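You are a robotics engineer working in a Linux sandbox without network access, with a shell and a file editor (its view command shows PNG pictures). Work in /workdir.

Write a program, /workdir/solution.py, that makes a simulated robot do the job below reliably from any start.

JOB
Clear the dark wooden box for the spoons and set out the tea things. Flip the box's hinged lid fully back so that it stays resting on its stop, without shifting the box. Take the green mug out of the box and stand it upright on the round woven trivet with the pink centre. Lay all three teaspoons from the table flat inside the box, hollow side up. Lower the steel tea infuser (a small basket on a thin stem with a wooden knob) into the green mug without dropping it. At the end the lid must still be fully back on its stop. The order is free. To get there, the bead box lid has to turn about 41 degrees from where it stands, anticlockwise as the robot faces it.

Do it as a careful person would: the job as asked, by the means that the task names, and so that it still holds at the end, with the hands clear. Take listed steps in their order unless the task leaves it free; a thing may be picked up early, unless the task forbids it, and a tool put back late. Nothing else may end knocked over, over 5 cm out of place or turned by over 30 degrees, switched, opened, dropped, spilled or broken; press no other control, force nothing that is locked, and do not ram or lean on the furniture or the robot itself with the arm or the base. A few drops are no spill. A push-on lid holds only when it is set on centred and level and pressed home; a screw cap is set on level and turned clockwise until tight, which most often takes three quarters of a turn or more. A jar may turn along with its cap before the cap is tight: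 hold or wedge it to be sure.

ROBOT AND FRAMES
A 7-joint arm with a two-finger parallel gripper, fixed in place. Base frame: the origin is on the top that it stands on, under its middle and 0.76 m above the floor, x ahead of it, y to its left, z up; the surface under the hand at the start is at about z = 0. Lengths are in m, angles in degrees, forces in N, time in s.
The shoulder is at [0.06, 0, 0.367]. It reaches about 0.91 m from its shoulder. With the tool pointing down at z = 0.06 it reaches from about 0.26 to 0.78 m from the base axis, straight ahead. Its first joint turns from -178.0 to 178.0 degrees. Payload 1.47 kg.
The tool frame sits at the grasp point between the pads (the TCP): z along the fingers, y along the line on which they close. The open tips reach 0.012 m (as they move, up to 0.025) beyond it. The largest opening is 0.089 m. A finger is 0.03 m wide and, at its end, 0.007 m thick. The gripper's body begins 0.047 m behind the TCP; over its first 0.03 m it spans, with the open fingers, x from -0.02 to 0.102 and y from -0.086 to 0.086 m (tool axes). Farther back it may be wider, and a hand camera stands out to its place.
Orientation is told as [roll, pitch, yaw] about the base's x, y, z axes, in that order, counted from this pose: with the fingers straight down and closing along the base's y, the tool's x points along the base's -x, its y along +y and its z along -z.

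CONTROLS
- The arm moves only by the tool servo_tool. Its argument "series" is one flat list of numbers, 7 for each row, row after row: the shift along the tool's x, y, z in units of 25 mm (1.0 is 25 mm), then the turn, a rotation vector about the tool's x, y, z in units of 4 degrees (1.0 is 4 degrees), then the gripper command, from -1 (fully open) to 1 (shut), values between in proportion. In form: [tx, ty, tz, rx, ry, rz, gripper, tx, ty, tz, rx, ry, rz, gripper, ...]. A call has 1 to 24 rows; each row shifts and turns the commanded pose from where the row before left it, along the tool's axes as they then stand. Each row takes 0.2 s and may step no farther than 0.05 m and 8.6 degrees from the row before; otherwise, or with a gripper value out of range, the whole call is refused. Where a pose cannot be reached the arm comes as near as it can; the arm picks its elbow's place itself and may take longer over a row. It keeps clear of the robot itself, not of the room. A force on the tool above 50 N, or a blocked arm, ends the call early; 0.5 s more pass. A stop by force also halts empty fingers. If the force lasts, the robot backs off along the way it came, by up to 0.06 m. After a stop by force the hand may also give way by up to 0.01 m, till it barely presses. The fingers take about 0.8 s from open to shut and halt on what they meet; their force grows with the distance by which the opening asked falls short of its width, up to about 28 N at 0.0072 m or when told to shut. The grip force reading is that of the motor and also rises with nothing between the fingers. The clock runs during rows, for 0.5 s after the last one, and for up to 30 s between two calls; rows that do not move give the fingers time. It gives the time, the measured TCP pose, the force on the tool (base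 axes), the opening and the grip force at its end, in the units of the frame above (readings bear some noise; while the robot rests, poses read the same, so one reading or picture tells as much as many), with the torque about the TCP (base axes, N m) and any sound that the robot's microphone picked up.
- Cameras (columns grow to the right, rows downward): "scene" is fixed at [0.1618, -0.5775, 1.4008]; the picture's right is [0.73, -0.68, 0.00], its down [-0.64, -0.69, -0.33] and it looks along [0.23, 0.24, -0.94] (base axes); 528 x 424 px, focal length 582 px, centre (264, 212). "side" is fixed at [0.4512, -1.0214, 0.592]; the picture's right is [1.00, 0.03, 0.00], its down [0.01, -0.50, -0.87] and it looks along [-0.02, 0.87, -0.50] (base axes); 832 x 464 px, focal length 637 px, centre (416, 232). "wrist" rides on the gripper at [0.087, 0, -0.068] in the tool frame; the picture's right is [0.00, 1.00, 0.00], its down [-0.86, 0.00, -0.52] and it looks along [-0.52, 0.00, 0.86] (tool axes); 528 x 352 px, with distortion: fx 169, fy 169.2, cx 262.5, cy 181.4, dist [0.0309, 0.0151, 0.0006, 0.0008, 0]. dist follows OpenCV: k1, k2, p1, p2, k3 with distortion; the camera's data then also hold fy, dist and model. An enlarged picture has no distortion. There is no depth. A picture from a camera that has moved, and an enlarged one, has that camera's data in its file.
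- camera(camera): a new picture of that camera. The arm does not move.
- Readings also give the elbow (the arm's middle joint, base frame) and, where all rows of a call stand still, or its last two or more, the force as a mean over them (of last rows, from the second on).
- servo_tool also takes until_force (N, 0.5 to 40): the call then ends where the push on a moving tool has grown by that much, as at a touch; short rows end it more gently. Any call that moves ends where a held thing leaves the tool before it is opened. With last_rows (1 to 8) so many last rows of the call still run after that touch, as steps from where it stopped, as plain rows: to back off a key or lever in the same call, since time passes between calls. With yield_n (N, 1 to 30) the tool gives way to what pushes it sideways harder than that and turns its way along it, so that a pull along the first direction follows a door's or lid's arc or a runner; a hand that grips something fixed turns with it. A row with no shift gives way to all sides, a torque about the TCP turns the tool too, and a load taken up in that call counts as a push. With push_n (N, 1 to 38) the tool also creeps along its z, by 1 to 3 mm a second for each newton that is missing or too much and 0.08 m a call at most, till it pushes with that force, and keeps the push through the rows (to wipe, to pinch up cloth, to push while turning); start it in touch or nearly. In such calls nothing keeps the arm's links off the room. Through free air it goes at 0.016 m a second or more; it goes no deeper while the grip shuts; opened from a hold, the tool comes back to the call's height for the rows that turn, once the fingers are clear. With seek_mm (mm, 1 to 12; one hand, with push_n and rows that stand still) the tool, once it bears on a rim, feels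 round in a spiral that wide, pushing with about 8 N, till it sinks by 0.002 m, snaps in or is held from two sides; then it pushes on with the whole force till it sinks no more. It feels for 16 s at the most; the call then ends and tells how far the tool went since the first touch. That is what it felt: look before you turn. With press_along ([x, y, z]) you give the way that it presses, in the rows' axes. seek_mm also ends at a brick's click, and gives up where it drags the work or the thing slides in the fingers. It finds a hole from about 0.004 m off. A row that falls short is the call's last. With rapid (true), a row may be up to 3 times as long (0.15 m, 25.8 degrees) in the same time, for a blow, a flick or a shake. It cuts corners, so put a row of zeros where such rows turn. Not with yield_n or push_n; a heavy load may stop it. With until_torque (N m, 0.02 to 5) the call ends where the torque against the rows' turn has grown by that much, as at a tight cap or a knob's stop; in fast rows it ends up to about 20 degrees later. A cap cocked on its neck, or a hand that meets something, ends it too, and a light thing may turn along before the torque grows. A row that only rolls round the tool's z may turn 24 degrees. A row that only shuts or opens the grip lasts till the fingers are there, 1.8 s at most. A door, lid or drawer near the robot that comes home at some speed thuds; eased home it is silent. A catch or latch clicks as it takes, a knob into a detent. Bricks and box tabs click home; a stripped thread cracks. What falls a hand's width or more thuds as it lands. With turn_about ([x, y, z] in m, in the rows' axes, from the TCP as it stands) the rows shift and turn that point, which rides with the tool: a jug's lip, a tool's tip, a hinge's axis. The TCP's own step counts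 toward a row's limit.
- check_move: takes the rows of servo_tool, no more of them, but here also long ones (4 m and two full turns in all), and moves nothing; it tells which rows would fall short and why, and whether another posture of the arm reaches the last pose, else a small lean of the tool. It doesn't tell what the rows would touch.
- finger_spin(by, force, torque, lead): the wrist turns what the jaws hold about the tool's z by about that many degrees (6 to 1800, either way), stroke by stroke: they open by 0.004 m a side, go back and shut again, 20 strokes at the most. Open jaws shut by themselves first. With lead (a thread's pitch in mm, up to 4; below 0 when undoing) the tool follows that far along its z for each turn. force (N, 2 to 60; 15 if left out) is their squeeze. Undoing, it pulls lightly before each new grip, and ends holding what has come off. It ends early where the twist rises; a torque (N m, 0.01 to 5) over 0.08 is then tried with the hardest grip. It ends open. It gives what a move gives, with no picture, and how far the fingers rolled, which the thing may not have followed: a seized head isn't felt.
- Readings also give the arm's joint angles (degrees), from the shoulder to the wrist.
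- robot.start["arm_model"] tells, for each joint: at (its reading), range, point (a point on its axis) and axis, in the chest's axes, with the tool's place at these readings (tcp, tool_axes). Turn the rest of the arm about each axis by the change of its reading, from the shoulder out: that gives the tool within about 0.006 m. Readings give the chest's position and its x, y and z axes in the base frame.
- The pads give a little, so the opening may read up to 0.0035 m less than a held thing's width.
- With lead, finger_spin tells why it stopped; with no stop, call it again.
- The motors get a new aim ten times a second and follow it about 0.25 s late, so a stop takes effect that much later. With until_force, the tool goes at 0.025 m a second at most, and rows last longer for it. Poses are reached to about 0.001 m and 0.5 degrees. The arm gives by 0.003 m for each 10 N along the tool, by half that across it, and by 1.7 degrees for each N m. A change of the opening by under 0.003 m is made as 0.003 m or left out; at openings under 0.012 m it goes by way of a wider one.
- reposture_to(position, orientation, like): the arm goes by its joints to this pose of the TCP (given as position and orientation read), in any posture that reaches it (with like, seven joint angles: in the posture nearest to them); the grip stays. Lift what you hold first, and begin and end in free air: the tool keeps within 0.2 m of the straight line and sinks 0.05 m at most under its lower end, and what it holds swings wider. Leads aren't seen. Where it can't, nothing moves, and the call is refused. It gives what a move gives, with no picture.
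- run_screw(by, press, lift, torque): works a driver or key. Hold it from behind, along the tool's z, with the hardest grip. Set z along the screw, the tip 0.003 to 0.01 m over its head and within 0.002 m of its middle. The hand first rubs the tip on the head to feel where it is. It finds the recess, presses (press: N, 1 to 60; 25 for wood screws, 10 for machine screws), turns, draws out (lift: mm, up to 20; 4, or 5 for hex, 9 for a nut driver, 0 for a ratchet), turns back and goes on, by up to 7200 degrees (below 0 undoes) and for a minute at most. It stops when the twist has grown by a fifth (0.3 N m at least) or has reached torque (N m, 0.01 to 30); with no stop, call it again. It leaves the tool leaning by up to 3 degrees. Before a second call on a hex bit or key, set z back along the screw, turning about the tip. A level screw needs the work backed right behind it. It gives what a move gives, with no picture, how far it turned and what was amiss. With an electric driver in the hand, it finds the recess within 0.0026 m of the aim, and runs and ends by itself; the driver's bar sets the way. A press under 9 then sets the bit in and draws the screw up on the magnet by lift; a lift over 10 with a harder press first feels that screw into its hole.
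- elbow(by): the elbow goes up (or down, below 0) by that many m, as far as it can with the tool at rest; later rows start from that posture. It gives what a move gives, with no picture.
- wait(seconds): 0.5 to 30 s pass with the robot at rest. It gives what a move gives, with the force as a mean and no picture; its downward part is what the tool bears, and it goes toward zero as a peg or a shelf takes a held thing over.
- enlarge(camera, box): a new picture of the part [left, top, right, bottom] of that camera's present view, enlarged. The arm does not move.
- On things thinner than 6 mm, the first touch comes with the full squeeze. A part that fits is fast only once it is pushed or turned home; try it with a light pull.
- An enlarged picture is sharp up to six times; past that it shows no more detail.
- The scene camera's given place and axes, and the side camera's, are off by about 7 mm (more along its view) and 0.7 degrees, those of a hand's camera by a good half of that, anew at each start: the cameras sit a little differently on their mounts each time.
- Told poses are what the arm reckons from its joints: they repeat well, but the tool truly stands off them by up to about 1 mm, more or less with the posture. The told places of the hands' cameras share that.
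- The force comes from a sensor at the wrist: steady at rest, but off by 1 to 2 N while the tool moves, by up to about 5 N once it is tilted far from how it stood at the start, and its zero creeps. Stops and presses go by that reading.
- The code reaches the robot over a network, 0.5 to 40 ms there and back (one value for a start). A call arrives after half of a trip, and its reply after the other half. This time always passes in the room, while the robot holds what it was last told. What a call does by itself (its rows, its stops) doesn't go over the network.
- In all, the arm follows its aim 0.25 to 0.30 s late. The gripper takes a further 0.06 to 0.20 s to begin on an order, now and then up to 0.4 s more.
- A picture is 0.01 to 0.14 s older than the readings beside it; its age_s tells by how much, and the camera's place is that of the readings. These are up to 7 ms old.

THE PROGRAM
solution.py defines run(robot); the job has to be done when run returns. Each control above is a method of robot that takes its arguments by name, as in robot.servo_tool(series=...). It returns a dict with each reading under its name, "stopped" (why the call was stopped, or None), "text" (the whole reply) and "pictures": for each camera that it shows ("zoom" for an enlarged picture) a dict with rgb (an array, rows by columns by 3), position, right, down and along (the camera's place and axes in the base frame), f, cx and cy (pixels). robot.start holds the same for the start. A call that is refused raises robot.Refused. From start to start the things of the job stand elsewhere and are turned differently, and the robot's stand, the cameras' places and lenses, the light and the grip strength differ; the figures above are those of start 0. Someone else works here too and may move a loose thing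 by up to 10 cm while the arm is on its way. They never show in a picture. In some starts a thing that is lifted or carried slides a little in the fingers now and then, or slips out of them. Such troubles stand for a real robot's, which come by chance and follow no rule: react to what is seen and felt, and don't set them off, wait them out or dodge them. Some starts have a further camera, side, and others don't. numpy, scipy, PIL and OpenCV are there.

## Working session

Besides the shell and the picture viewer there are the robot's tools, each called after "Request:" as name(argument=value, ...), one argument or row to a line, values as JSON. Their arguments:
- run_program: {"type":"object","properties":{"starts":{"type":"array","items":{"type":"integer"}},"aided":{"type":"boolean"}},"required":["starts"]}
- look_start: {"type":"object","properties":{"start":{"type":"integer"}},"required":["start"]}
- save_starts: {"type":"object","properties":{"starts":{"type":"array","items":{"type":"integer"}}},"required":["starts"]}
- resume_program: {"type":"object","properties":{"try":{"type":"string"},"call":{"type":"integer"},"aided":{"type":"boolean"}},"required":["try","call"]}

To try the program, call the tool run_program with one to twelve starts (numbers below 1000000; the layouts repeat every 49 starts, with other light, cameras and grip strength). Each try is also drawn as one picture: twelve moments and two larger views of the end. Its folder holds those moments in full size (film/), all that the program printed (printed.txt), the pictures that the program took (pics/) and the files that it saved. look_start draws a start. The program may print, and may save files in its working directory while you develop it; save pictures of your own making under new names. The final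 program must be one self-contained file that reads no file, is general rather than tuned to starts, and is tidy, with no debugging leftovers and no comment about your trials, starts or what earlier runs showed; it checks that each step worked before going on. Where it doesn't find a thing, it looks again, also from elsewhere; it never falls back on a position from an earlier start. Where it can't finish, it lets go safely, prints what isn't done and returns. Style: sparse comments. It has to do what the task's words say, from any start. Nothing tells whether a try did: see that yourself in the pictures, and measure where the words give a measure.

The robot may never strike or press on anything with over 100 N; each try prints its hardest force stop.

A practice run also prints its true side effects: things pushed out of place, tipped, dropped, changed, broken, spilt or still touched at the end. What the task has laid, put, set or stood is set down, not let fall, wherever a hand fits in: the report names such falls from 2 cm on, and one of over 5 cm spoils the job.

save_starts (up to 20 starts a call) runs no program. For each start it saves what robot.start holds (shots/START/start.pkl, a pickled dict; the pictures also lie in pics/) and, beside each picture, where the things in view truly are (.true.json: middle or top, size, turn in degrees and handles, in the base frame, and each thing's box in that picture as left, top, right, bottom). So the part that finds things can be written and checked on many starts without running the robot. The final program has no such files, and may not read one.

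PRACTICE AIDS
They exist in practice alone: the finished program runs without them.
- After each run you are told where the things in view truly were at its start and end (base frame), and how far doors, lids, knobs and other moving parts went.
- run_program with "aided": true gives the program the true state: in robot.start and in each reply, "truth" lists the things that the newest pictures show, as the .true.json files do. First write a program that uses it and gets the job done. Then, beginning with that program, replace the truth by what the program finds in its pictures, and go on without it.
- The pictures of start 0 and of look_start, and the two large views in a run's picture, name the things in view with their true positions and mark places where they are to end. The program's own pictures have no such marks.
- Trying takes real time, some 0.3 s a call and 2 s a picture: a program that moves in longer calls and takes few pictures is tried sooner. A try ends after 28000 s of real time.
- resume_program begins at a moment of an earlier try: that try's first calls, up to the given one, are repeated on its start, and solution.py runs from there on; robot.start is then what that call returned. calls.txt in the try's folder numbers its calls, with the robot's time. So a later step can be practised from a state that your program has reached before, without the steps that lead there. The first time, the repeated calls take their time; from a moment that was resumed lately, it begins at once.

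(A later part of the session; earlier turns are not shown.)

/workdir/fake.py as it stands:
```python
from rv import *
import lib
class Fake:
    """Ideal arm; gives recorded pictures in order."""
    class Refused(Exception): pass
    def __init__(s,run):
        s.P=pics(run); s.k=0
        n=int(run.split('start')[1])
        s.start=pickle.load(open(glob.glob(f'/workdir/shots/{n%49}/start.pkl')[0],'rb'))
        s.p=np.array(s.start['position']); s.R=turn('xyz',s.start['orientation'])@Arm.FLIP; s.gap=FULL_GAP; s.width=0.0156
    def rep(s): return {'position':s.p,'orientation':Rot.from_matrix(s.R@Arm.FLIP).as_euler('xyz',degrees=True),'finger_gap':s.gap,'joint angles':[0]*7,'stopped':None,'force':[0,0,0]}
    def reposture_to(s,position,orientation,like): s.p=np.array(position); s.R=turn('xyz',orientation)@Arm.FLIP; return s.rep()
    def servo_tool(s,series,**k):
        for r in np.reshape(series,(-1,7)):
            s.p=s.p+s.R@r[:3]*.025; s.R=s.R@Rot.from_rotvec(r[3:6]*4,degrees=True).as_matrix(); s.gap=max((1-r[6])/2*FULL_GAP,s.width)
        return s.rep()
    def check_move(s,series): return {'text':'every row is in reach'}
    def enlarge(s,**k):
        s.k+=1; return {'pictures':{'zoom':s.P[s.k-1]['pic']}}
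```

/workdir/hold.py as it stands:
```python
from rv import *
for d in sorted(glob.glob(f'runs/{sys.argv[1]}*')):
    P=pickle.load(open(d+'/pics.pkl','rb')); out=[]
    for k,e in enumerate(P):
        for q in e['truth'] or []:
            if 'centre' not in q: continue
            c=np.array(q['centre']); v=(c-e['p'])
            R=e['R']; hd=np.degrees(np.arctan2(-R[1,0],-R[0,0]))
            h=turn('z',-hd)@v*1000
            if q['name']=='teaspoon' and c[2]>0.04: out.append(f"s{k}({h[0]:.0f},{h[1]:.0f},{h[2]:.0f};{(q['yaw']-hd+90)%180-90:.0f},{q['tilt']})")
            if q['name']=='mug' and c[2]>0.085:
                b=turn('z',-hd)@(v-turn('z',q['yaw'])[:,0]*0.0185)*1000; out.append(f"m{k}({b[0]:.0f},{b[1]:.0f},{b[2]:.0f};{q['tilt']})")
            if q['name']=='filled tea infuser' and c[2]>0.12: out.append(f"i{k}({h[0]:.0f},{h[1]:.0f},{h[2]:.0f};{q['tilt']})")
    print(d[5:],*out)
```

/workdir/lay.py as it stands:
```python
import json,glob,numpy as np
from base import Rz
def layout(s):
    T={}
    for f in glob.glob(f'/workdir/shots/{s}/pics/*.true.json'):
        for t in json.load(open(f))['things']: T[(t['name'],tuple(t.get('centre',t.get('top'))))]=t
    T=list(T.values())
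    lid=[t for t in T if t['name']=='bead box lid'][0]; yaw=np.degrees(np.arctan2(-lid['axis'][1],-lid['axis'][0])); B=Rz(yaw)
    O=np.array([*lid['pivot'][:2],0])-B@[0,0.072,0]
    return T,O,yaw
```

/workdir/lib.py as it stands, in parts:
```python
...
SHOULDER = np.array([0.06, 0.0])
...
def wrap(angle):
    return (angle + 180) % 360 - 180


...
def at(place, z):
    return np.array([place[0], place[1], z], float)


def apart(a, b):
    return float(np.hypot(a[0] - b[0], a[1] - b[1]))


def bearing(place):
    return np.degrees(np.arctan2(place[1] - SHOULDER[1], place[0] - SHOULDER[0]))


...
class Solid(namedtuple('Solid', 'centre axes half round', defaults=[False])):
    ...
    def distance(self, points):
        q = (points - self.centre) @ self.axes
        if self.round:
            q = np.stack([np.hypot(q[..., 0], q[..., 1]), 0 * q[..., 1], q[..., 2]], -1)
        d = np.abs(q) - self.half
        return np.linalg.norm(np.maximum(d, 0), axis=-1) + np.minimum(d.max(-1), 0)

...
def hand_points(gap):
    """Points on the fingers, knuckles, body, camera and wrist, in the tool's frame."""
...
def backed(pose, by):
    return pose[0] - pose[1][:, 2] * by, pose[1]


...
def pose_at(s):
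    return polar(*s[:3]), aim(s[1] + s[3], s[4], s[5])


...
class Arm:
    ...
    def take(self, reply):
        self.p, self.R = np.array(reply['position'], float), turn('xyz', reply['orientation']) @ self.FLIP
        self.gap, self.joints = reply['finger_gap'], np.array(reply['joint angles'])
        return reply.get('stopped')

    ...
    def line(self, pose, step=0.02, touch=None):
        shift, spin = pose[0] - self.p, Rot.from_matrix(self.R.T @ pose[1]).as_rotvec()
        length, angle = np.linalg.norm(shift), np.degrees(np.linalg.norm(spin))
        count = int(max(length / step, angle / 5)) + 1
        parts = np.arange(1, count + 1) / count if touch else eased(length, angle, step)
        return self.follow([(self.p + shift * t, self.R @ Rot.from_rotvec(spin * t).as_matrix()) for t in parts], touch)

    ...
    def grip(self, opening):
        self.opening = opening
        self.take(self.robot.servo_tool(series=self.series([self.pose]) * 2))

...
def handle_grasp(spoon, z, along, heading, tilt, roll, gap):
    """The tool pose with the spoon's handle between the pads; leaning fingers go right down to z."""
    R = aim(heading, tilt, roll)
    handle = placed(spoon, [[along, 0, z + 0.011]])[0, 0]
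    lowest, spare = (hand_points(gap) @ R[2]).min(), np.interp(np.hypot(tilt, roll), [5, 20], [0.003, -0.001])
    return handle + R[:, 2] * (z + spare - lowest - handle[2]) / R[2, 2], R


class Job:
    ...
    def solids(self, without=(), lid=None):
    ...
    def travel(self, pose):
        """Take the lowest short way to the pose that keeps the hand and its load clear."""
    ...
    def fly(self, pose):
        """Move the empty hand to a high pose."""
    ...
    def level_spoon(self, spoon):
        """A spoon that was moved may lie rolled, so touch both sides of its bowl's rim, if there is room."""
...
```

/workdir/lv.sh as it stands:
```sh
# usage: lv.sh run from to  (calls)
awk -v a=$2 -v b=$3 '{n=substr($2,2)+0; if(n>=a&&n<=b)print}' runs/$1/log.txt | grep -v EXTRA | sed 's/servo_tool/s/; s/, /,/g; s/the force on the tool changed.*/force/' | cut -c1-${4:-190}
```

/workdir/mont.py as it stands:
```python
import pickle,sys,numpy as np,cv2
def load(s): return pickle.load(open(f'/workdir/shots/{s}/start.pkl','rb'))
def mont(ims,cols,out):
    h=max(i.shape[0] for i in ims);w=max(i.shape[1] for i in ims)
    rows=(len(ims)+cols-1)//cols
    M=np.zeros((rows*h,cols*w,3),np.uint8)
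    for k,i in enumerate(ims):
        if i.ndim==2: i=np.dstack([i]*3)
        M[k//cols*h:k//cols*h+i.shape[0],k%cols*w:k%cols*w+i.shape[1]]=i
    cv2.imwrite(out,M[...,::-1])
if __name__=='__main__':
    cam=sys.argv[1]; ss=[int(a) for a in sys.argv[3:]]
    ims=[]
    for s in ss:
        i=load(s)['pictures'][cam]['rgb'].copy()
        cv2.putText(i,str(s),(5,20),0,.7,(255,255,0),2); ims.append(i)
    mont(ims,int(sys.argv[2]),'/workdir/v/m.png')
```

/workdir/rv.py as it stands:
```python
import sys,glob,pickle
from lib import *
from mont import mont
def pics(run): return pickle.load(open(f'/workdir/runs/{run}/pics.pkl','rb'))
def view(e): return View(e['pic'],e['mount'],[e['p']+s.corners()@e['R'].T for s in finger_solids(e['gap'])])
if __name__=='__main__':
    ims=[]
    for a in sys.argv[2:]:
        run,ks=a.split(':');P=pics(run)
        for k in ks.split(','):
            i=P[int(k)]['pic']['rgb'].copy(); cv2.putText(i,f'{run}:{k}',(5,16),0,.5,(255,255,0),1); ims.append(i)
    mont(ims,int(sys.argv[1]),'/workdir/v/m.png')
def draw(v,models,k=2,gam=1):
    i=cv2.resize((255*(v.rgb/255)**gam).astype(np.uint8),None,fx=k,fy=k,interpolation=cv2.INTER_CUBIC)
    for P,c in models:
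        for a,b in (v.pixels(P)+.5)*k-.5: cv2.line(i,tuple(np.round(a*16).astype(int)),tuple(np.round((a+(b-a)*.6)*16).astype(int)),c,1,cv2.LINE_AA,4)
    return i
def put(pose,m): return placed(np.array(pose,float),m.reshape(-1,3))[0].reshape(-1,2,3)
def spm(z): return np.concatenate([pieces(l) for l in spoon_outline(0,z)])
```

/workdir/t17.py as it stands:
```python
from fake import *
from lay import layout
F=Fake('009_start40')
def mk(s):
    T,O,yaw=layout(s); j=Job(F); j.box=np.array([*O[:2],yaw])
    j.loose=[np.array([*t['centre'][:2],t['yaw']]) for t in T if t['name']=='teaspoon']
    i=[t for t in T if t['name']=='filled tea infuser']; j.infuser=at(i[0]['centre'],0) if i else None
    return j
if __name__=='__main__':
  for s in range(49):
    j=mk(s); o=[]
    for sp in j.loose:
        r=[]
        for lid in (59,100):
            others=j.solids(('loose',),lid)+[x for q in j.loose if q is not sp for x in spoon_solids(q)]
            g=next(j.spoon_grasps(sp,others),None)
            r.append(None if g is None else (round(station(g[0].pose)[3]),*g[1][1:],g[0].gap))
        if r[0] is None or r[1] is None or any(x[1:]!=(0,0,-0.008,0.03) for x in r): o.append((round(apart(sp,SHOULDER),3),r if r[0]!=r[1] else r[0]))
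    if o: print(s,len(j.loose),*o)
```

```bash
cd /workdir && cat > cx.sh <<'E'
# usage: cx.sh run : the calls just before each setback
grep -v "EXTRA\|check_move\|  look " runs/$1/log.txt | grep -B${2:-6} '!!' | sed 's/servo_tool/s/; s/, /,/g; s/ q \[[^]]*\]//; s/ *[0-9.]*s$//; s/the force on the tool changed.*/force/' | cut -c1-${3:-140}
E
sh cx.sh 014_start41 6; grep "T teaspoon\|level_spoon\|find_spoons" runs/014_start41/log.txt | tail -22 | cut -c1-100
```

```text
 205.8 #125   . s 24  [0.5223,0.2049,0.1424] [-0.1,-8.1,-32.9] F [0.6,0.2,-0.1] [-0.05,0.07,0.0] gap 0.03
 208.2 #126   . s 9  [0.5212,0.1885,0.1083] [-0.1,-10.0,-7.0] F [0.4,0.2,0.3] [-0.03,0.06,0.0] gap 0.03
 211.8 #128   . s 15 4 [0.534,0.1871,0.0338] [0.1,-10.2,-7.0] F [0.7,0.3,0.3] [-0.06,0.1,0.0] gap 0.03
 213.0 #129   . s 3 4 [0.5352,0.1875,0.0298] [-0.1,-9.9,-7.0] F [0.9,0.2,0.3] [-0.04,0.14,-0.01] gap 0.03
 214.5 #130   . s 2  [0.535,0.1876,0.0306] [0.0,-10.0,-7.0] F [0.8,0.6,2.2] [-0.02,0.06,-0.01] gap 0.0
 216.1 #131   . s 2  [0.5349,0.1874,0.0295] [0.0,-10.0,-7.0] F [0.6,0.1,0.4] [-0.02,0.09,0.0] gap 0.03
 216.1 #131 !! the grip missed
--
 233.8 #141   . s 24  [0.5251,0.2023,0.1376] [-0.1,-8.6,-32.0] F [0.9,0.7,0.3] [-0.08,0.13,-0.02] gap 0.03
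 236.0 #142   . s 8  [0.523,0.1893,0.1078] [0.2,-10.2,-10.4] F [0.9,0.3,0.4] [-0.05,0.13,0.0] gap 0.03
 239.6 #144   . s 15 4 [0.5356,0.1871,0.0356] [0.0,-9.8,-10.4] F [0.9,0.2,0.5] [-0.03,0.12,0.0] gap 0.03
 240.9 #145   . s 4 4 [0.5361,0.1868,0.0291] [0.0,-9.8,-10.4] F [1.0,0.6,0.7] [-0.1,0.15,0.0] gap 0.03
 242.7 #146   . s 2  [0.5361,0.1869,0.0301] [0.3,-10.3,-10.4] F [0.3,0.3,3.9] [-0.05,0.15,-0.02] gap 0.0
 244.1 #147   . s 2  [0.5371,0.1865,0.031] [-0.3,-10.3,-10.4] F [1.0,-0.5,3.9] [0.02,0.06,-0.02] gap 0.03
 244.1 #147 !! the grip missed
--
 258.5 #157   . s 8  [0.5589,0.2198,0.109] [7.7,0.2,-173.2] F [1.0,0.4,-0.1] [-0.09,0.13,-0.02] gap 0.0295
 262.1 #159   . s 15 4 [0.559,0.2098,0.0365] [7.9,0.1,-173.2] F [0.7,0.3,0.0] [-0.05,0.11,-0.01] gap 0.0295
 263.5 #160   . s 4 4 [0.5592,0.2092,0.0297] [7.9,0.0,-173.2] F [0.8,0.4,0.0] [-0.07,0.1,-0.01] gap 0.0295
 264.8 #161   . s 2  [0.5598,0.2093,0.0304] [8.4,0.2,-173.3] F [0.8,0.4,1.5] [-0.1,0.1,-0.04] gap 0.006
 266.0 #162   . s 6  [0.5586,0.2146,0.0748] [8.0,-0.3,-173.2] F [0.4,0.5,-0.8] [-0.11,0.09,-0.01] gap 0.0 stopped in row 4: the held thing l
 267.6 #163   . wait 0  [0.5591,0.2149,0.0748] [8.0,-0.3,-173.2] F [0.7,0.4,-0.1] [-0.09,0.09,-0.01] gap 0.0
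 267.6 #163 !! the thing slipped out of the finger
--
 278.1 #173   . s 2  [0.5584,0.214,0.3] [0.3,0.0,-156.7] F [1.0,0.6,-0.2] [-0.11,0.14,0.0] gap 0.0304
 281.4 #174   . s 13  [0.5575,0.2187,0.1092] [7.9,0.1,-170.9] F [0.6,0.6,-0.3] [-0.1,0.07,-0.01] gap 0.0304
 285.0 #176   . s 15 4 [0.5592,0.2087,0.036] [8.0,0.0,-170.9] F [0.7,0.4,-0.4] [-0.09,0.09,-0.01] gap 0.0304
 286.3 #177   . s 4 4 [0.5599,0.2077,0.031] [8.0,0.0,-170.9] F [0.6,0.4,-0.3] [-0.08,0.08,-0.01] gap 0.0304
 287.9 #178   . s 2  [0.5622,0.209,0.0351] [7.9,0.5,-170.8] F [1.1,0.8,5.8] [-0.05,0.02,-0.02] gap 0.0
 289.9 #179   . s 2  [0.5621,0.209,0.0349] [7.9,0.5,-170.8] F [0.6,0.6,-0.2] [-0.11,0.09,-0.01] gap 0.03
 289.9 #179 !! the grip missed
--
 300.5 #188   . s 2  [0.5678,0.2056,0.2999] [-0.1,0.2,-157.8] F [1.1,0.6,-0.3] [-0.11,0.16,0.0] gap 0.03
 303.8 #189   . s 13  [0.5445,0.2131,0.1086] [8.2,0.1,-162.7] F [0.8,0.5,-0.6] [-0.09,0.11,-0.04] gap 0.03
 307.4 #191   . s 15 4 [0.5475,0.2041,0.0361] [8.2,0.1,-162.2] F [0.9,0.6,-0.5] [-0.12,0.12,-0.02] gap 0.03
 308.7 #192   . s 4 4 [0.5472,0.2027,0.0302] [7.8,-0.1,-162.3] F [0.8,-0.2,-0.4] [-0.03,0.11,-0.02] gap 0.03
 310.5 #193   . s 2  [0.5481,0.2042,0.0324] [7.7,0.2,-162.1] F [0.7,0.4,0.6] [-0.06,0.07,-0.02] gap 0.0 stopped in row 2: the held thing lef
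 311.9 #194   . s 2  [0.5481,0.2043,0.0323] [7.7,0.2,-162.1] F [0.7,0.3,-0.4] [-0.07,0.08,-0.02] gap 0.03
 311.9 #194 !! the grip missed
 176.8 #109   T teaspoon (0.695, 0.083, 0.092) 179.0 8  [0.083, 0.101]
 193.8 #119   T teaspoon (0.681, 0.087, 0.013) 179.0 13  [0.003, 0.024]
 193.8 #119   = find_spoons [[[0.6766, 0.0894, 177.6901] 0.834] [[0.7232, 0.0391, -4.8636] 0.743] [[
 198.1 #122   = find_spoons [[[0.5617, 0.1838, -6.9917] 0.633] [[0.463, 0.2457, 174.0] 0.474] [[0.50
 226.0 #137   T teaspoon (0.563, 0.183, 0.007) -4.0 18  [-0.004, 0.019]
 226.0 #137   = find_spoons [[[0.5629, 0.1818, -10.3099] 0.617] [[0.4708, 0.2459, 173.6901] 0.524] [
 226.0 #137 > level_spoon
 226.0 #138   = level_spoon False
 254.1 #153   T teaspoon (0.569, 0.204, 0.007) 6.0 0  [0.0, 0.014]
 254.1 #153   = find_spoons [[[0.5678, 0.207, 6.7438] 0.811] [[0.4722, 0.245, 175.8099] 0.489] [[0.4
 254.1 #153 > level_spoon
 254.1 #154   = level_spoon False
 276.1 #170   T teaspoon (0.57, 0.206, 0.007) 11.0 18  [-0.004, 0.019]
 276.1 #170   = find_spoons [[[0.568, 0.2061, 9.1818] 0.832] [[0.3877, 0.2422, 176.1901] 0.449] [[0.
 276.1 #170 > level_spoon
 276.1 #171   = level_spoon False
 298.4 #185   T teaspoon (0.572, 0.207, 0.007) 16.0 13  [-0.003, 0.018]
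 298.4 #185   = find_spoons [[[0.5711, 0.2078, 17.6818] 0.756] [[0.6673, 0.043, -3.1901] 0.460] [[0.
 298.4 #185 > level_spoon
 298.4 #186   = level_spoon False
 321.9 #200   T teaspoon (0.578, 0.198, 0.007) 25.0 18  [-0.004, 0.019]
 358.9 #226   = find_spoons [[[0.6773, 0.0909, 177.938] 0.855] [[0.7204, 0.0385, -3.8802] 0.741] [[0
```

```bash
cd /workdir && sh cx.sh 014_start21 5;  grep "T teaspoon\|level_spoon\|find_spoons\|park_sp\|!!" runs/014_start21/log.txt | sed -n 16,38p | cut -c1-100; for r in 36 32; do sh cx.sh 014_start$r 4;  grep -A40 -m1 '!!' runs/014_start$r/log.txt | grep "T teaspoon\|level_spoon"| cut -c1-100; done
```

```text
  65.4 #42   . s 8  [0.6209,0.2082,0.1046] [19.9,-0.2,-172.9] F [0.4,-0.2,0.1] [0.04,0.06,-0.03] gap 0.0304
  69.0 #44   . s 15 4 [0.6246,0.1833,0.0358] [20.2,0.1,-172.8] F [0.5,-0.1,0.2] [0.02,0.06,-0.02] gap 0.0304
  70.3 #45   . s 4 4 [0.6251,0.1819,0.0307] [20.2,0.1,-172.8] F [-0.1,-1.2,1.6] [0.11,0.11,0.0] gap 0.0304
  72.0 #46   . s 2  [0.6262,0.1828,0.0334] [19.9,-0.1,-172.8] F [0.7,0.0,1.3] [0.03,0.11,-0.04] gap 0.0 stopped in row 2: the held thing lef
  73.4 #47   . s 2  [0.6262,0.1829,0.0334] [19.9,-0.1,-172.8] F [0.5,-0.6,0.0] [0.08,0.06,-0.02] gap 0.03
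  73.4 #47 !! the grip missed
--
  87.7 #57   . s 10  [0.6107,0.2135,0.1028] [25.2,-0.1,-179.6] F [0.8,-0.7,-0.1] [0.09,0.11,-0.06] gap 0.0304
  91.2 #59   . s 15 4 [0.6114,0.1838,0.0358] [25.2,-0.1,-179.5] F [1.0,-0.5,0.1] [0.08,0.13,-0.06] gap 0.0304
  92.4 #60   . s 3 4 [0.6116,0.1816,0.0315] [24.7,0.1,-179.5] F [0.0,0.4,1.0] [0.08,0.05,-0.01] gap 0.0304
  93.9 #61   . s 2  [0.612,0.1812,0.0325] [24.7,0.2,-179.5] F [1.1,-0.2,3.0] [0.02,0.05,0.01] gap 0.0032
  95.2 #62   . s 2  [0.6113,0.181,0.0312] [24.7,0.1,-179.5] F [0.9,-0.9,1.3] [0.04,0.06,-0.03] gap 0.0295
  95.2 #62 !! the grip missed
  60.3 #39   = find_spoons [[[0.6019, 0.1714, -172.8719] 0.761] [[0.4878, 0.2386, 175.3719] 0.546] [
  73.4 #47 !! the grip missed
  82.0 #53   T teaspoon (0.6, 0.172, 0.007) 178.0 0  [0.0, 0.014]
  82.0 #53   = find_spoons [[[0.6034, 0.1715, -179.5] 0.814] [[0.5528, 0.3399, 70.6198] 0.457] [[0.4
  82.0 #53 > level_spoon
  82.0 #54   = level_spoon False
  95.2 #62 !! the grip missed
 104.0 #68   T teaspoon (0.601, 0.176, 0.007) 163.0 18  [-0.004, 0.019]
 104.0 #68   = find_spoons [[[0.6001, 0.1781, 159.8182] 0.855] [[0.4871, 0.2391, 175.8099] 0.560] [[
 104.0 #68 > level_spoon
 104.0 #69   = level_spoon False
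 118.1 #77 > park_spoon
 141.9 #88   T teaspoon (0.456, -0.064, 0.007) 160.0 18  [-0.004, 0.019]
 141.9 #88   = find_spoons [[[0.4575, -0.0639, 159.1281] 1.012] [[0.295, -0.0696, 119.8719] 1.005] [
 141.9 #88   = park_spoon [0.4575, -0.0639, 159.1281]
 204.5 #128   = find_spoons [[[0.4574, -0.0638, 158.8182] 1.034] [[0.2949, -0.0691, 120.1281] 0.995]
 204.5 #128 > level_spoon
 213.9 #134   = level_spoon True
 219.7 #139   T teaspoon (0.456, -0.065, 0.007) 159.0 0  [0.0, 0.014]
 219.7 #139   = find_spoons [[[0.4567, -0.0659, 159.8719] 1.064] [[0.2953, -0.0697, 119.8719] 1.009]
 236.3 #149   T teaspoon (0.631, 0.04, 0.094) 179.0 4  [0.085, 0.102]
 253.2 #159   T teaspoon (0.629, 0.037, 0.013) 179.0 5  [0.005, 0.021]
 253.2 #159   = find_spoons [[[0.6239, 0.0364, -178.3099] 0.813] [[0.659, 0.1562, -172.8099] 0.552] 
 163.9 #104   . s 15 4 [0.3038,0.0211,0.034] [-0.1,0.4,115.4] F [-0.1,0.2,-0.3] [-0.03,-0.01,0.0] gap 0.0294
 165.3 #105   . s 4 4 [0.3036,0.0213,0.0274] [-0.3,-0.3,116.0] F [-0.1,0.2,-0.3] [-0.03,-0.02,0.0] gap 0.0294
 166.7 #106   . s 2  [0.3036,0.0213,0.0274] [-0.3,-0.3,116.0] F [-0.1,0.1,-0.3] [-0.01,-0.01,0.0] gap 0.0
 168.3 #107   . s 2  [0.3036,0.0213,0.0273] [-0.3,-0.3,116.0] F [-0.1,0.2,-0.3] [-0.04,-0.02,0.0] gap 0.0301
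 168.3 #107 !! the grip missed
--
 347.9 #217   T mug (0.454,0.344,0.071) 0.0 1  [0.022,0.12]
 347.9 #217   T filled tea infuser (0.435,0.344,0.212) 152.0 1  [0.142,0.282]
 347.9 #217   = find_mug [[0.4369,0.3432,0.0] True]
 347.9 #217   = find_mug [[0.4371,0.3424,4.0] True]
 347.9 #217 !! the mug was not seen
 176.7 #113   T teaspoon (0.276, -0.047, 0.007) -69.0 0  [0.0, 0.014]
 176.7 #113 > level_spoon
 188.3 #119   = level_spoon True
 195.1 #124   T teaspoon (0.277, -0.046, 0.007) -69.0 0  [0.0, 0.014]
 217.2 #135   T teaspoon (0.724, 0.082, 0.093) 0.0 5  [0.085, 0.102]
 165.3 #104   . s 15 4 [0.4901,0.0935,0.0338] [0.1,0.3,172.8] F [-0.1,0.1,0.0] [-0.03,0.0,0.0] gap 0.0304
 166.7 #105   . s 4 4 [0.4881,0.0953,0.0273] [-0.1,-0.1,173.3] F [0.1,0.2,-0.2] [-0.03,0.02,-0.01] gap 0.0304
 168.0 #106   . s 2  [0.4881,0.0954,0.028] [-0.1,-0.1,173.3] F [0.1,0.2,-0.1] [-0.04,0.01,-0.01] gap 0.0
 169.6 #107   . s 2  [0.4881,0.0954,0.028] [-0.1,-0.2,173.3] F [0.2,0.1,-0.3] [-0.03,0.02,0.0] gap 0.03
 169.6 #107 !! the grip missed
 176.9 #113   T teaspoon (0.502, 0.151, 0.007) 166.0 13  [-0.003, 0.018]
 176.9 #113 > level_spoon
 186.6 #119   = level_spoon True
 193.1 #124   T teaspoon (0.502, 0.153, 0.007) 167.0 5  [-0.001, 0.015]
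 221.6 #136   T teaspoon (0.722, 0.083, 0.093) 1.0 9  [0.084, 0.102]
```

```bash
cd /workdir && cat > exp2.py <<'E'

def run(robot):
    job = Job(robot); arm = job.arm
    out = open('exp.txt', 'w', buffering=1)
    def truth():
        T = robot.camera(camera='wrist')['truth']
        return [q for q in T if q['name'] == 'teaspoon'], T
    S = {}
    for b in (20, -6, -34):
        job.fly(pose_at([0.4, b, 0.3, 0, 0, 0]))
        sp, T = truth()
        for q in sp: S[tuple(np.round(q['centre'][:2], 2))] = q
        for q in T:
            if q['name'] == 'bead box': job.box = np.array([*q.get('centre', q.get('top'))[:2], q['yaw']])
            if q['name'] == 'filled tea infuser': job.infuser = at(q['centre'], 0)
    S = [q for q in S.values() if apart(q['centre'], SHOULDER) > 0.25]
    S.sort(key=lambda q: -min(s.distance(np.array(q['centre'])) for s in job.solids()))
    seed = int(abs(S[0]['centre'][0]) * 1000) % 2
    # along, roll, tip height (None: two stages down to touch)
    trials = [(0.004, 0, 0.0015), (0.004, 8, None), (0.004, -15, None), (0.004, 20, None), (0.004, -25, None), (-0.008, -8, None), (-0.008, 15, None), (0.004, -20, None), (0.004, 25, None),
              (-0.008, 0, 0.005), (0.004, 0, 0.007), (-0.008, 0, 0.007)]
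    k = 0
    for along, roll, tip in trials:
        while k < len(S) and S[k]['tilt'] > 30: k += 1
        if k == len(S): break
        q = S[k]; spoon = np.array([*q['centre'][:2], q['yaw']])
        heading = min((spoon[2], spoon[2] + 180), key=lambda h: abs(wrap(h - bearing(spoon))))
        try:
            pose = handle_grasp(spoon, 0, along, heading, 0, roll, 0.02)
            low = (pose[0] + hand_points(0.02) @ pose[1].T)[:, 2].min()
            pose = backed(pose, ((tip or 0.002) - low) / -pose[1][2, 2])
            arm.grip(0.02); job.travel(backed(pose, 0.04)); arm.line(pose, 0.01)
            if tip is None:
                arm.grip(0.012); t = arm.line(backed(pose, -0.008), 0.001, touch=2)
            p0 = arm.p.copy()
            arm.grip(0); g0 = arm.gap; p1 = arm.p.copy()
            arm.line(backed((p0, pose[1]), 0.012)); g1 = arm.gap
            arm.take(robot.wait(seconds=8)); g2 = arm.gap
            held = min(truth()[0], key=lambda s: apart(s['centre'], spoon))
            arm.line((p0, pose[1]), 0.002, touch=2.5); arm.grip(0.013); arm.line(backed(pose, 0.09))
            S[k] = min(truth()[0], key=lambda s: apart(s['centre'], spoon))
            print(along, roll, tip, 'tilt0', q['tilt'], 'tipz %.1f rise %.1f' % (1000 * (p0 + 0.025 * pose[1][:, 2])[2], 1000 * (p1 - p0)[2]), 'gaps', g0, g1, g2, 'held', held['tilt'], held['centre'][2], 'after', S[k]['tilt'], file=out)
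            if 10 < S[k]['tilt'] < 30 and seed:
                job.level_spoon(np.array([*S[k]['centre'][:2], S[k]['yaw']])); arm.line(backed(arm.pose, 0.06))
                S[k] = min(truth()[0], key=lambda s: apart(s['centre'], spoon))
        except Exception as e:
            print(along, roll, tip, 'ERR', e, file=out)
E
cat lib.py exp2.py > solution.py; python - <<'E'
from t17 import *
for s in range(49):
    j=mk(s)
    c=sorted([round(min(x.distance(at(q,0.007)) for x in j.solids(('loose',))),2) for q in j.loose if apart(q,SHOULDER)>0.25])[::-1]
    if len(c)>1 and c[1]>0.13: print(s,c,end='; ')
E
```

```text
0 [np.float64(0.18), np.float64(0.14), np.float64(0.13)]; 3 [np.float64(0.2), np.float64(0.2), np.float64(0.1)]; 5 [np.float64(0.22), np.float64(0.19), np.float64(0.05)]; 6 [np.float64(0.14), np.float64(0.14)]; 7 [np.float64(0.23), np.float64(0.17), np.float64(0.12)]; 13 [np.float64(0.21), np.float64(0.15), np.float64(0.11)]; 15 [np.float64(0.2), np.float64(0.16)]; 19 [np.float64(0.18), np.float64(0.16)]; 23 [np.float64(0.2), np.float64(0.17), np.float64(0.12)]; 27 [np.float64(0.15), np.float64(0.14)]; 28 [np.float64(0.21), np.float64(0.16), np.float64(0.11)]; 29 [np.float64(0.2), np.float64(0.2)]; 31 [np.float64(0.23), np.float64(0.23), np.float64(0.18)]; 33 [np.float64(0.21), np.float64(0.19), np.float64(0.03)]; 35 [np.float64(0.22), np.float64(0.16)]; 40 [np.float64(0.2), np.float64(0.14)]; 44 [np.float64(0.2), np.float64(0.17), np.float64(0.09)]; 45 [np.float64(0.14), np.float64(0.14)]; 46 [np.float64(0.2), np.float64(0.18), np.float64(0.12)]; 
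```

Request:
run_program(
  starts=[3,29,31,23],
  aided=true,
)

```text
start 3: the program ran to its end; ended at 256 s after 135 calls; force stops 0; side effects: none; picture: runs/015_start3/film.png
truly, at the start (base frame, m): bead box lid middle [0.65, 0.105, 0.124], turned to 58.6 degrees (shut 0.0, open 100.0); mug middle [0.648, 0.075, 0.054], turned 0.0 degrees; round weaving middle [0.387, 0.336, 0.021], turned 0.0 degrees; teaspoon middle [0.465, -0.07, 0.007], turned -34.0 degrees; bead box top [0.65, 0.07, 0.006], turned 0.0 degrees; teaspoon middle [0.332, -0.042, 0.007], turned -73.0 degrees; teaspoon middle [0.326, 0.168, 0.007], turned -13.0 degrees; filled tea infuser middle [0.612, 0.465, 0.07], turned 27.0 degrees
truly, at the end (base frame, m): bead box lid middle [0.65, 0.105, 0.124], turned to 58.6 degrees (shut 0.0, open 100.0); mug middle [0.648, 0.075, 0.054], turned 0.0 degrees; round weaving middle [0.387, 0.336, 0.021], turned 0.0 degrees; teaspoon middle [0.465, -0.07, 0.007], turned -34.0 degrees; bead box top [0.65, 0.07, 0.006], turned 0.0 degrees; teaspoon middle [0.332, -0.04, 0.007], turned -77.0 degrees; teaspoon middle [0.326, 0.168, 0.007], turned -13.0 degrees; filled tea infuser middle [0.612, 0.465, 0.07], turned 27.0 degrees; thick speckled yarn middle [0.254, 0.26, 0.007]; slate yarn middle [0.259, 0.271, 0.003]; charcoal yarn middle [0.259, 0.277, 0.004]; short speckled yarn middle [0.273, 0.284, 0.005]; long speckled yarn middle [0.261, 0.286, 0.006]; bead box middle [0.65, 0.07, 0.028], turned 0.0 degrees; blue-grey yarn middle [0.234, 0.286, 0.005]; ten-centimetre embroidery hoop middle [0.495, 0.312, 0.005], turned 159.0 degrees
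truly, parts that move: bead box lid turns from 0 (shut) to 100 (open) degrees: 58.6 at the start, 58.6 to 58.6 on the way, 58.6 at the end

start 29: the program ran to its end; ended at 310 s after 175 calls; force stops 0; side effects: none; picture: runs/015_start29/film.png
truly, at the start (base frame, m): bead box lid middle [0.7, 0.105, 0.124], turned to 58.6 degrees (shut 0.0, open 100.0); mug middle [0.698, 0.075, 0.054], turned 0.0 degrees; round weaving middle [0.437, 0.336, 0.021], turned 0.0 degrees; teaspoon middle [0.331, -0.094, 0.007], turned 165.0 degrees; bead box top [0.7, 0.07, 0.006], turned 0.0 degrees; teaspoon middle [0.259, 0.12, 0.007], turned -117.0 degrees; teaspoon middle [0.393, 0.067, 0.007], turned 44.0 degrees; filled tea infuser middle [0.74, 0.451, 0.07], turned 115.0 degrees; bead box middle [0.7, 0.07, 0.028], turned 0.0 degrees; tapestry needle middle [0.313, 0.215, 0.001], turned -90.0 degrees; thick speckled yarn middle [0.304, 0.26, 0.007]; slate yarn middle [0.309, 0.271, 0.003]; short speckled yarn middle [0.323, 0.284, 0.005]; charcoal yarn middle [0.309, 0.277, 0.004]; ten-centimetre embroidery hoop middle [0.545, 0.312, 0.005], turned 159.0 degrees; ten-centimetre embroidery hoop outer ring middle [0.546, 0.316, 0.005], turned 159.0 degrees
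truly, at the end (base frame, m): bead box lid middle [0.7, 0.105, 0.124], turned to 58.6 degrees (shut 0.0, open 100.0); mug middle [0.698, 0.075, 0.054], turned 0.0 degrees; round weaving middle [0.437, 0.336, 0.021], turned 0.0 degrees; teaspoon middle [0.333, -0.087, 0.007], turned 177.0 degrees; bead box top [0.7, 0.07, 0.006], turned 0.0 degrees; teaspoon middle [0.259, 0.12, 0.007], turned -117.0 degrees; teaspoon middle [0.393, 0.067, 0.007], turned 44.0 degrees; filled tea infuser middle [0.74, 0.451, 0.07], turned 115.0 degrees; thick speckled yarn middle [0.304, 0.26, 0.007]; slate yarn middle [0.309, 0.271, 0.003]; charcoal yarn middle [0.309, 0.277, 0.004]; short speckled yarn middle [0.323, 0.284, 0.005]; long speckled yarn middle [0.311, 0.286, 0.006]; blue-grey yarn middle [0.284, 0.286, 0.005]; bead box middle [0.7, 0.07, 0.028], turned 0.0 degrees; weaving comb middle [0.015, 0.156, 0.004], turned 14.0 degrees
truly, parts that move: bead box lid turns from 0 (shut) to 100 (open) degrees: 58.6 at the start, 58.6 to 58.6 on the way, 58.6 at the end

start 31: the program ran to its end; ended at 297 s after 157 calls; force stops 0; side effects: none; picture: runs/015_start31/film.png
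truly, at the start (base frame, m): bead box lid middle [0.7, 0.105, 0.124], turned to 58.6 degrees (shut 0.0, open 100.0); mug middle [0.698, 0.075, 0.054], turned 0.0 degrees; round weaving middle [0.437, 0.336, 0.021], turned 0.0 degrees; teaspoon middle [0.364, -0.082, 0.007], turned 177.0 degrees; bead box top [0.7, 0.07, 0.006], turned 0.0 degrees; teaspoon middle [0.364, 0.036, 0.007], turned 77.0 degrees; teaspoon middle [0.413, 0.155, 0.007], turned -6.0 degrees; filled tea infuser middle [0.8, 0.325, 0.07], turned 66.0 degrees
truly, at the end (base frame, m): bead box lid middle [0.7, 0.105, 0.124], turned to 58.6 degrees (shut 0.0, open 100.0); mug middle [0.698, 0.075, 0.054], turned 0.0 degrees; round weaving middle [0.437, 0.336, 0.021], turned 0.0 degrees; teaspoon middle [0.448, -0.041, 0.007], turned 136.0 degrees; bead box top [0.7, 0.07, 0.006], turned 0.0 degrees; teaspoon middle [0.364, 0.036, 0.007], turned 77.0 degrees; teaspoon middle [0.413, 0.155, 0.007], turned -6.0 degrees; filled tea infuser middle [0.8, 0.325, 0.07], turned 66.0 degrees; bead box middle [0.7, 0.07, 0.028], turned 0.0 degrees; tapestry needle middle [0.313, 0.215, 0.001], turned -90.0 degrees; thick speckled yarn middle [0.304, 0.26, 0.007]; slate yarn middle [0.309, 0.271, 0.003]; charcoal yarn middle [0.309, 0.277, 0.004]; short speckled yarn middle [0.323, 0.284, 0.005]; long speckled yarn middle [0.311, 0.286, 0.006]; ten-centimetre embroidery hoop middle [0.545, 0.312, 0.005], turned 159.0 degrees
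truly, parts that move: bead box lid turns from 0 (shut) to 100 (open) degrees: 58.6 at the start, 58.6 to 58.6 on the way, 58.6 at the end

start 23: the program ran to its end; ended at 226 s after 128 calls; force stops 0; side effects: none; picture: runs/015_start23/film.png
truly, at the start (base frame, m): bead box lid middle [0.7, 0.105, 0.124], turned to 58.6 degrees (shut 0.0, open 100.0); mug middle [0.698, 0.075, 0.054], turned 0.0 degrees; round weaving middle [0.437, 0.336, 0.021], turned 0.0 degrees; teaspoon middle [0.48, -0.057, 0.007], turned 5.0 degrees; bead box top [0.7, 0.07, 0.006], turned 0.0 degrees; teaspoon middle [0.333, -0.049, 0.007], turned 50.0 degrees; teaspoon middle [0.418, 0.123, 0.007], turned 7.0 degrees; filled tea infuser middle [0.761, 0.284, 0.07], turned -37.0 degrees
truly, at the end (base frame, m): bead box lid middle [0.7, 0.105, 0.124], turned to 58.6 degrees (shut 0.0, open 100.0); mug middle [0.698, 0.075, 0.054], turned 0.0 degrees; round weaving middle [0.437, 0.336, 0.021], turned 0.0 degrees; teaspoon middle [0.48, -0.057, 0.007], turned 5.0 degrees; bead box top [0.7, 0.07, 0.006], turned 0.0 degrees; teaspoon middle [0.249, -0.075, 0.007], turned 19.0 degrees; teaspoon middle [0.418, 0.123, 0.007], turned 7.0 degrees; filled tea infuser middle [0.761, 0.284, 0.07], turned -37.0 degrees; weaving comb middle [0.015, 0.156, 0.004], turned 14.0 degrees; thick speckled yarn middle [0.304, 0.26, 0.007]; slate yarn middle [0.309, 0.271, 0.003]; charcoal yarn middle [0.309, 0.277, 0.004]; blue-grey yarn middle [0.284, 0.286, 0.005]; long speckled yarn middle [0.311, 0.286, 0.006]; short speckled yarn middle [0.323, 0.284, 0.005]
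truly, parts that move: bead box lid turns from 0 (shut) to 100 (open) degrees: 58.6 at the start, 58.6 to 58.6 on the way, 58.6 at the end
```

```bash
cd /workdir; for d in runs/015*; do echo $d; cat $d/exp.txt; done
```

```text
runs/015_start23
0.004 0 0.0015 tilt0 0 tipz 1.3 rise 0.0 gaps 0.0065 0.0065 0.0065 held 1 0.019 after 0
0.004 8 None tilt0 0 tipz 1.6 rise -0.1 gaps 0.0065 0.0065 0.0065 held 1 0.019 after 0
0.004 -15 None tilt0 0 tipz 3.0 rise 0.0 gaps 0.0065 0.0065 0.0065 held 4 0.018 after 5
0.004 20 None tilt0 5 tipz 4.1 rise 0.0 gaps 0.0 0.0 0.0 held 0 0.007 after 0
0.004 -25 None ERR the arm fell short of its aim
-0.008 -8 None ERR the arm fell short of its aim
-0.008 15 None tilt0 0 tipz 3.1 rise 0.0 gaps 0.0029 0.0029 0.0029 held 71 0.022 after 13
0.004 -20 None ERR the arm fell short of its aim
0.004 25 None tilt0 0 tipz 5.1 rise -0.1 gaps 0.0031 0.0031 0.0031 held 61 0.021 after 13
-0.008 0 0.005 ERR the arm was stopped: stopped in row 1: the held thing left the tool; the commanded pose is now the measured one
0.004 0 0.007 ERR the arm was stopped: stopped in row 1: the held thing left the tool; the commanded pose is now the measured one
-0.008 0 0.007 tilt0 5 tipz 6.8 rise -0.1 gaps 0.0065 0.0065 0.0065 held 7 0.019 after 5
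runs/015_start29
0.004 0 0.0015 tilt0 0 tipz 1.5 rise 0.0 gaps 0.0065 0.0065 0.0065 held 3 0.019 after 0
0.004 8 None tilt0 0 tipz 2.8 rise -0.1 gaps 0.0065 0.0065 0.0065 held 3 0.019 after 5
0.004 -15 None tilt0 5 tipz 4.2 rise 0.1 gaps 0.0065 0.0065 0.0065 held 6 0.019 after 0
0.004 20 None tilt0 0 tipz 5.2 rise 0.0 gaps 0.0065 0.0065 0.0065 held 7 0.018 after 18
0.004 -25 None tilt0 0 tipz 5.8 rise 0.1 gaps 0.0065 0.0065 0.0065 held 10 0.018 after 0
-0.008 -8 None tilt0 0 tipz 3.0 rise -0.1 gaps 0.0072 0.0072 0.0072 held 1 0.019 after 0
-0.008 15 None tilt0 0 tipz 4.3 rise -0.1 gaps 0.0032 0.0032 0.0032 held 76 0.022 after 18
0.004 -20 None tilt0 0 tipz 3.8 rise 0.1 gaps 0.0032 0.0032 0.0032 held 67 0.021 after 13
0.004 25 None tilt0 5 tipz 6.1 rise -0.1 gaps 0.0065 0.0065 0.0065 held 1 0.018 after 0
-0.008 0 0.005 tilt0 0 tipz 5.2 rise 0.0 gaps 0.0072 0.0072 0.0072 held 0 0.02 after 0
0.004 0 0.007 tilt0 0 tipz 6.6 rise 0.0 gaps 0.0065 0.0065 0.0065 held 4 0.019 after 5
-0.008 0 0.007 ERR the arm was stopped: stopped in row 1: the held thing left the tool; the commanded pose is now the measured one
runs/015_start3
0.004 0 0.0015 tilt0 0 tipz 2.3 rise 0.0 gaps 0.0064 0.0064 0.0064 held 1 0.019 after 0
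0.004 8 None tilt0 0 tipz 1.7 rise 0.0 gaps 0.0064 0.0064 0.0064 held 3 0.019 after 0
0.004 -15 None tilt0 0 tipz 3.1 rise 0.0 gaps 0.0064 0.0064 0.0064 held 5 0.019 after 5
0.004 20 None tilt0 5 tipz 4.2 rise 0.0 gaps 0.0069 0.0069 0.0069 held 8 0.019 after 5
0.004 -25 None ERR the arm fell short of its aim
-0.008 -8 None tilt0 5 tipz 1.6 rise 0.0 gaps 0.0071 0.0071 0.0071 held 8 0.018 after 5
-0.008 15 None tilt0 5 tipz 3.1 rise 0.0 gaps 0.0071 0.0071 0.0071 held 3 0.018 after 0
0.004 -20 None ERR the arm fell short of its aim
0.004 25 None tilt0 0 tipz 5.0 rise 0.0 gaps 0.0064 0.0064 0.0064 held 9 0.018 after 5
-0.008 0 0.005 tilt0 5 tipz 5.4 rise 0.0 gaps 0.0069 0.0069 0.0069 held 6 0.019 after 5
0.004 0 0.007 tilt0 5 tipz 7.4 rise 0.0 gaps 0.006 0.006 0.006 held 1 0.019 after 0
-0.008 0 0.007 tilt0 0 tipz 6.8 rise 0.0 gaps 0.0064 0.0064 0.0064 held 2 0.019 after 5
runs/015_start31
0.004 0 0.0015 tilt0 0 tipz 0.7 rise 0.0 gaps 0.0064 0.0064 0.0064 held 1 0.02 after 0
0.004 8 None tilt0 0 tipz 2.1 rise -0.1 gaps 0.0064 0.0064 0.0064 held 6 0.019 after 0
0.004 -15 None tilt0 0 tipz 3.4 rise 0.0 gaps 0.0064 0.0064 0.0064 held 2 0.018 after 13
0.004 20 None tilt0 13 tipz 4.3 rise 0.0 gaps 0.0 0.0 0.0 held 13 0.007 after 13
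0.004 -25 None tilt0 13 tipz 5.4 rise 0.1 gaps 0.0064 0.0032 0.0032 held 61 0.02 after 13
-0.008 -8 None tilt0 13 tipz 2.1 rise -0.1 gaps 0.0027 0.0027 0.0027 held 79 0.023 after 13
-0.008 15 None tilt0 13 tipz 3.5 rise -0.1 gaps 0.0072 0.0072 0.0072 held 11 0.019 after 13
0.004 -20 None tilt0 13 tipz 4.3 rise 0.1 gaps 0.0032 0.0032 0.0032 held 66 0.021 after 13
0.004 25 None tilt0 13 tipz 5.6 rise -0.1 gaps 0.0064 0.0064 0.0064 held 6 0.017 after 0
-0.008 0 0.005 tilt0 0 tipz 4.4 rise 0.1 gaps 0.0072 0.0072 0.0072 held 1 0.019 after 0
0.004 0 0.007 tilt0 0 tipz 7.0 rise 0.0 gaps 0.0064 0.0064 0.0064 held 5 0.019 after 5
-0.008 0 0.007 tilt0 5 tipz 7.6 rise 0.0 gaps 0.006 0.006 0.006 held 7 0.018 after 5
```

```bash
cd /workdir && sh lv.sh 014_start34 120 122 250 | grep check; grep -h "check_move" runs/014*/log.txt | grep -v "every row" | cut -c1-220 | sort | uniq -c | sort -rn | head; grep -n -B4 "left the tool" runs/015_start23/calls.txt runs/015_start29/calls.txt | cut -c1-200 | head -30; head -5 runs/015_start23/calls.txt | cut -c1-200
```

```text
 187.6 #121   . check_move every row is in reach
 187.6 #122   . check_move every row is in reach
      1  159.6 #101   . check_move would fall short: row 2 (row 2: the arm would meet the robot's body; short by 0.006 m and 0.0 degrees; no clear posture reaches the last pose from her
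      1  159.6 #100   . check_move would fall short: row 2 (row 2: the arm would meet the robot's body; short by 0.019 m and 0.0 degrees; no clear posture reaches the last pose from her
1 3.3 s reposture_to
2 4.0 s servo_tool
3 4.0 s camera
4 5.3 s reposture_to
5 6.0 s servo_tool
```

```bash
cd /workdir && tail -42 runs/015_start23/calls.txt | tr '\n' ';' | sed 's/servo_tool/s/g'; echo; tail -24 runs/015_start29/calls.txt | tr '\n' ';'| sed 's/servo_tool/s/g'; ls runs/015_start23/pics | tail -8
```

```text
87 153.1 s s;88 156.2 s s;89 158.2 s s;90 159.3 s s;91 161.5 s s;92 162.8 s s;93 163.5 s s;94 172.1 s wait;95 172.1 s camera;96 173.8 s s;97 175.1 s s;98 177.3 s s;99 177.3 s camera;100 177.3 s check_move;101 178.6 s s;102 182.2 s s;103 183.1 s s;104 186.0 s s;105 187.3 s s;106 188.9 s s;107 188.9 s camera;108 189.8 s s;109 192.2 s s;110 193.9 s s;111 195.2 s s;112 196.1 s s;113 197.5 s s;114 200.0 s s;115 201.8 s s;116 203.1 s s;117 204.3 s s;118 205.6 s s;119 208.2 s s;120 209.9 s s;121 211.4 s s;122 212.2 s s;123 220.7 s wait;124 220.7 s camera;125 222.6 s s;126 223.8 s s;127 225.7 s s;128 225.7 s camera;
152 267.2 s s;153 268.0 s s;154 276.5 s wait;155 276.5 s camera;156 278.8 s s;157 280.0 s s;158 281.9 s s;159 281.9 s camera;160 283.1 s s;161 285.1 s s;162 287.1 s s;163 288.4 s s;164 289.1 s s;165 297.7 s wait;166 297.7 s camera;167 299.4 s s;168 300.6 s s;169 302.5 s s;170 302.5 s camera;171 303.7 s s;172 305.7 s s;173 307.6 s s;174 309.0 s s;175 309.9 s s;121_wrist.json
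121_wrist.png
130_wrist.json
130_wrist.png
150_wrist.json
150_wrist.png
154_wrist.json
154_wrist.png
```

```bash
cd /workdir && python hold.py 014 | cut -c1-250; sh cx.sh 014_start35 8 200; grep -B6 -A3 "mug was not seen" runs/014_start36/log.txt | grep -v "  T \|servo" | cut -c1-150
```

```text
014_start18 m18(-1,-0,-29;1) s22(7,1,-21;0,4) s26(9,-2,-21;-1,5) s30(6,-0,-20;-0,1) i35(-4,-1,-70;0)
014_start21 m25(1,1,-28;0) s30(8,1,-21;-0,4) s34(5,-2,-21;-1,4) s38(-10,-0,-22;0,0) i43(-5,0,-68;0)
014_start22 m18(-0,1,-28;0) s22(-8,1,-22;-0,3) s26(-7,-1,-21;-1,4) s30(-8,-0,-21;0,2) i35(-2,1,-71;1)
014_start32 m18(0,1,-29;0) s22(8,1,-21;0,3) s29(-7,-3,-21;1,9) s33(-9,-1,-21;-1,0) i38(-4,1,-69;1)
014_start33 m24(-1,0,-28;0) s29(7,2,-20;0,8) s33(6,-2,-22;-1,4) s37(5,1,-21;1,2) i42(2,1,-71;1)
014_start34 m22(-0,0,-28;0) s28(-10,1,-20;-0,178) s32(9,-2,-21;-1,4) s36(3,0,-20;1,0) i41(-1,1,-71;0)
014_start35 m18(1,1,-29;0) s22(9,2,-22;-1,1) s30(6,-0,-22;-0,1) s34(9,-0,-22;-1,2) i39(-8,1,-65;0) i43(0,-2,-71;1)
014_start36 m18(0,-0,-29;0) s22(6,1,-22;-1,4) s29(-12,-1,-21;0,5) s37(-10,1,-21;1,5) i42(-7,1,-68;1) i46(1,-0,-72;1)
014_start41 m18(0,-1,-30;1) s22(-9,2,-20;-1,3) s26(7,-1,-21;-1,8) i41(-3,-1,-71;0)
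014_start47 m24(-0,1,-27;0) s29(11,2,-21;-0,8) s33(-8,-1,-21;-0,4) s37(9,1,-22;-1,3) i42(1,1,-72;0)
014_start48 m21(1,1,-29;0) s26(7,1,-21;-1,6) s30(8,-2,-21;-1,4) s34(5,-0,-21;0,2) i39(-5,-1,-69;1)
014_start6 m21(0,0,-30;0) s25(7,2,-21;0,3) s29(6,-2,-22;-1,3) s33(6,-1,-20;-0,1) i38(-1,0,-72;0)
 295.7 #186   . s 8  [0.7267,0.4109,0.1881] [0.0,44.0,-148.4] F [1.1,0.2,-0.6] [0.0,0.06,0.06] gap 0.0448
 298.9 #188   . s 13 4 [0.7643,0.4367,0.1436] [0.0,44.0,-148.4] F [1.9,0.2,-1.0] [0.03,0.12,0.1] gap 0.0448
 300.2 #189   . s 4 4 [0.7686,0.4374,0.138] [0.0,44.1,-147.9] F [1.3,0.2,-0.8] [0.01,0.07,0.07] gap 0.0448
 301.8 #190   . s 2  [0.7685,0.4374,0.1379] [0.0,44.1,-147.9] F [1.5,0.3,-0.6] [-0.02,0.1,0.07] gap 0.0149
 302.7 #191   . s 2  [0.7684,0.4371,0.158] [0.0,44.0,-147.9] F [1.3,0.3,-1.2] [0.01,0.07,0.06] gap 0.0149
 308.3 #192   . s 24  [0.4325,0.3471,0.2794] [-0.4,44.3,162.2] F [1.3,0.4,-1.8] [-0.1,-0.01,-0.07] gap 0.0149
 309.1 #193   . s 1  [0.4308,0.345,0.281] [0.5,44.1,162.9] F [1.6,0.1,-1.8] [-0.07,0.02,-0.06] gap 0.0149
 309.1 #194   T filled tea infuser (0.438,0.342,0.216) 71.0 0  [0.146,0.286]
 309.1 #194 !! the mug was not seen
 347.9 #217   look 42
 347.9 #217   = find_mug [[0.4369, 0.3432, 0.0] True]
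 347.9 #217   = find_mug [[0.4371, 0.3424, 4.0] True]
 347.9 #217 !! the mug was not seen
 347.9 #217 > recover
```

```bash
cd /workdir && python rv.py 3 014_start35:39,43 014_start36:42,46 014_start21:43 014_start48:39
```

```text
(no output)
```

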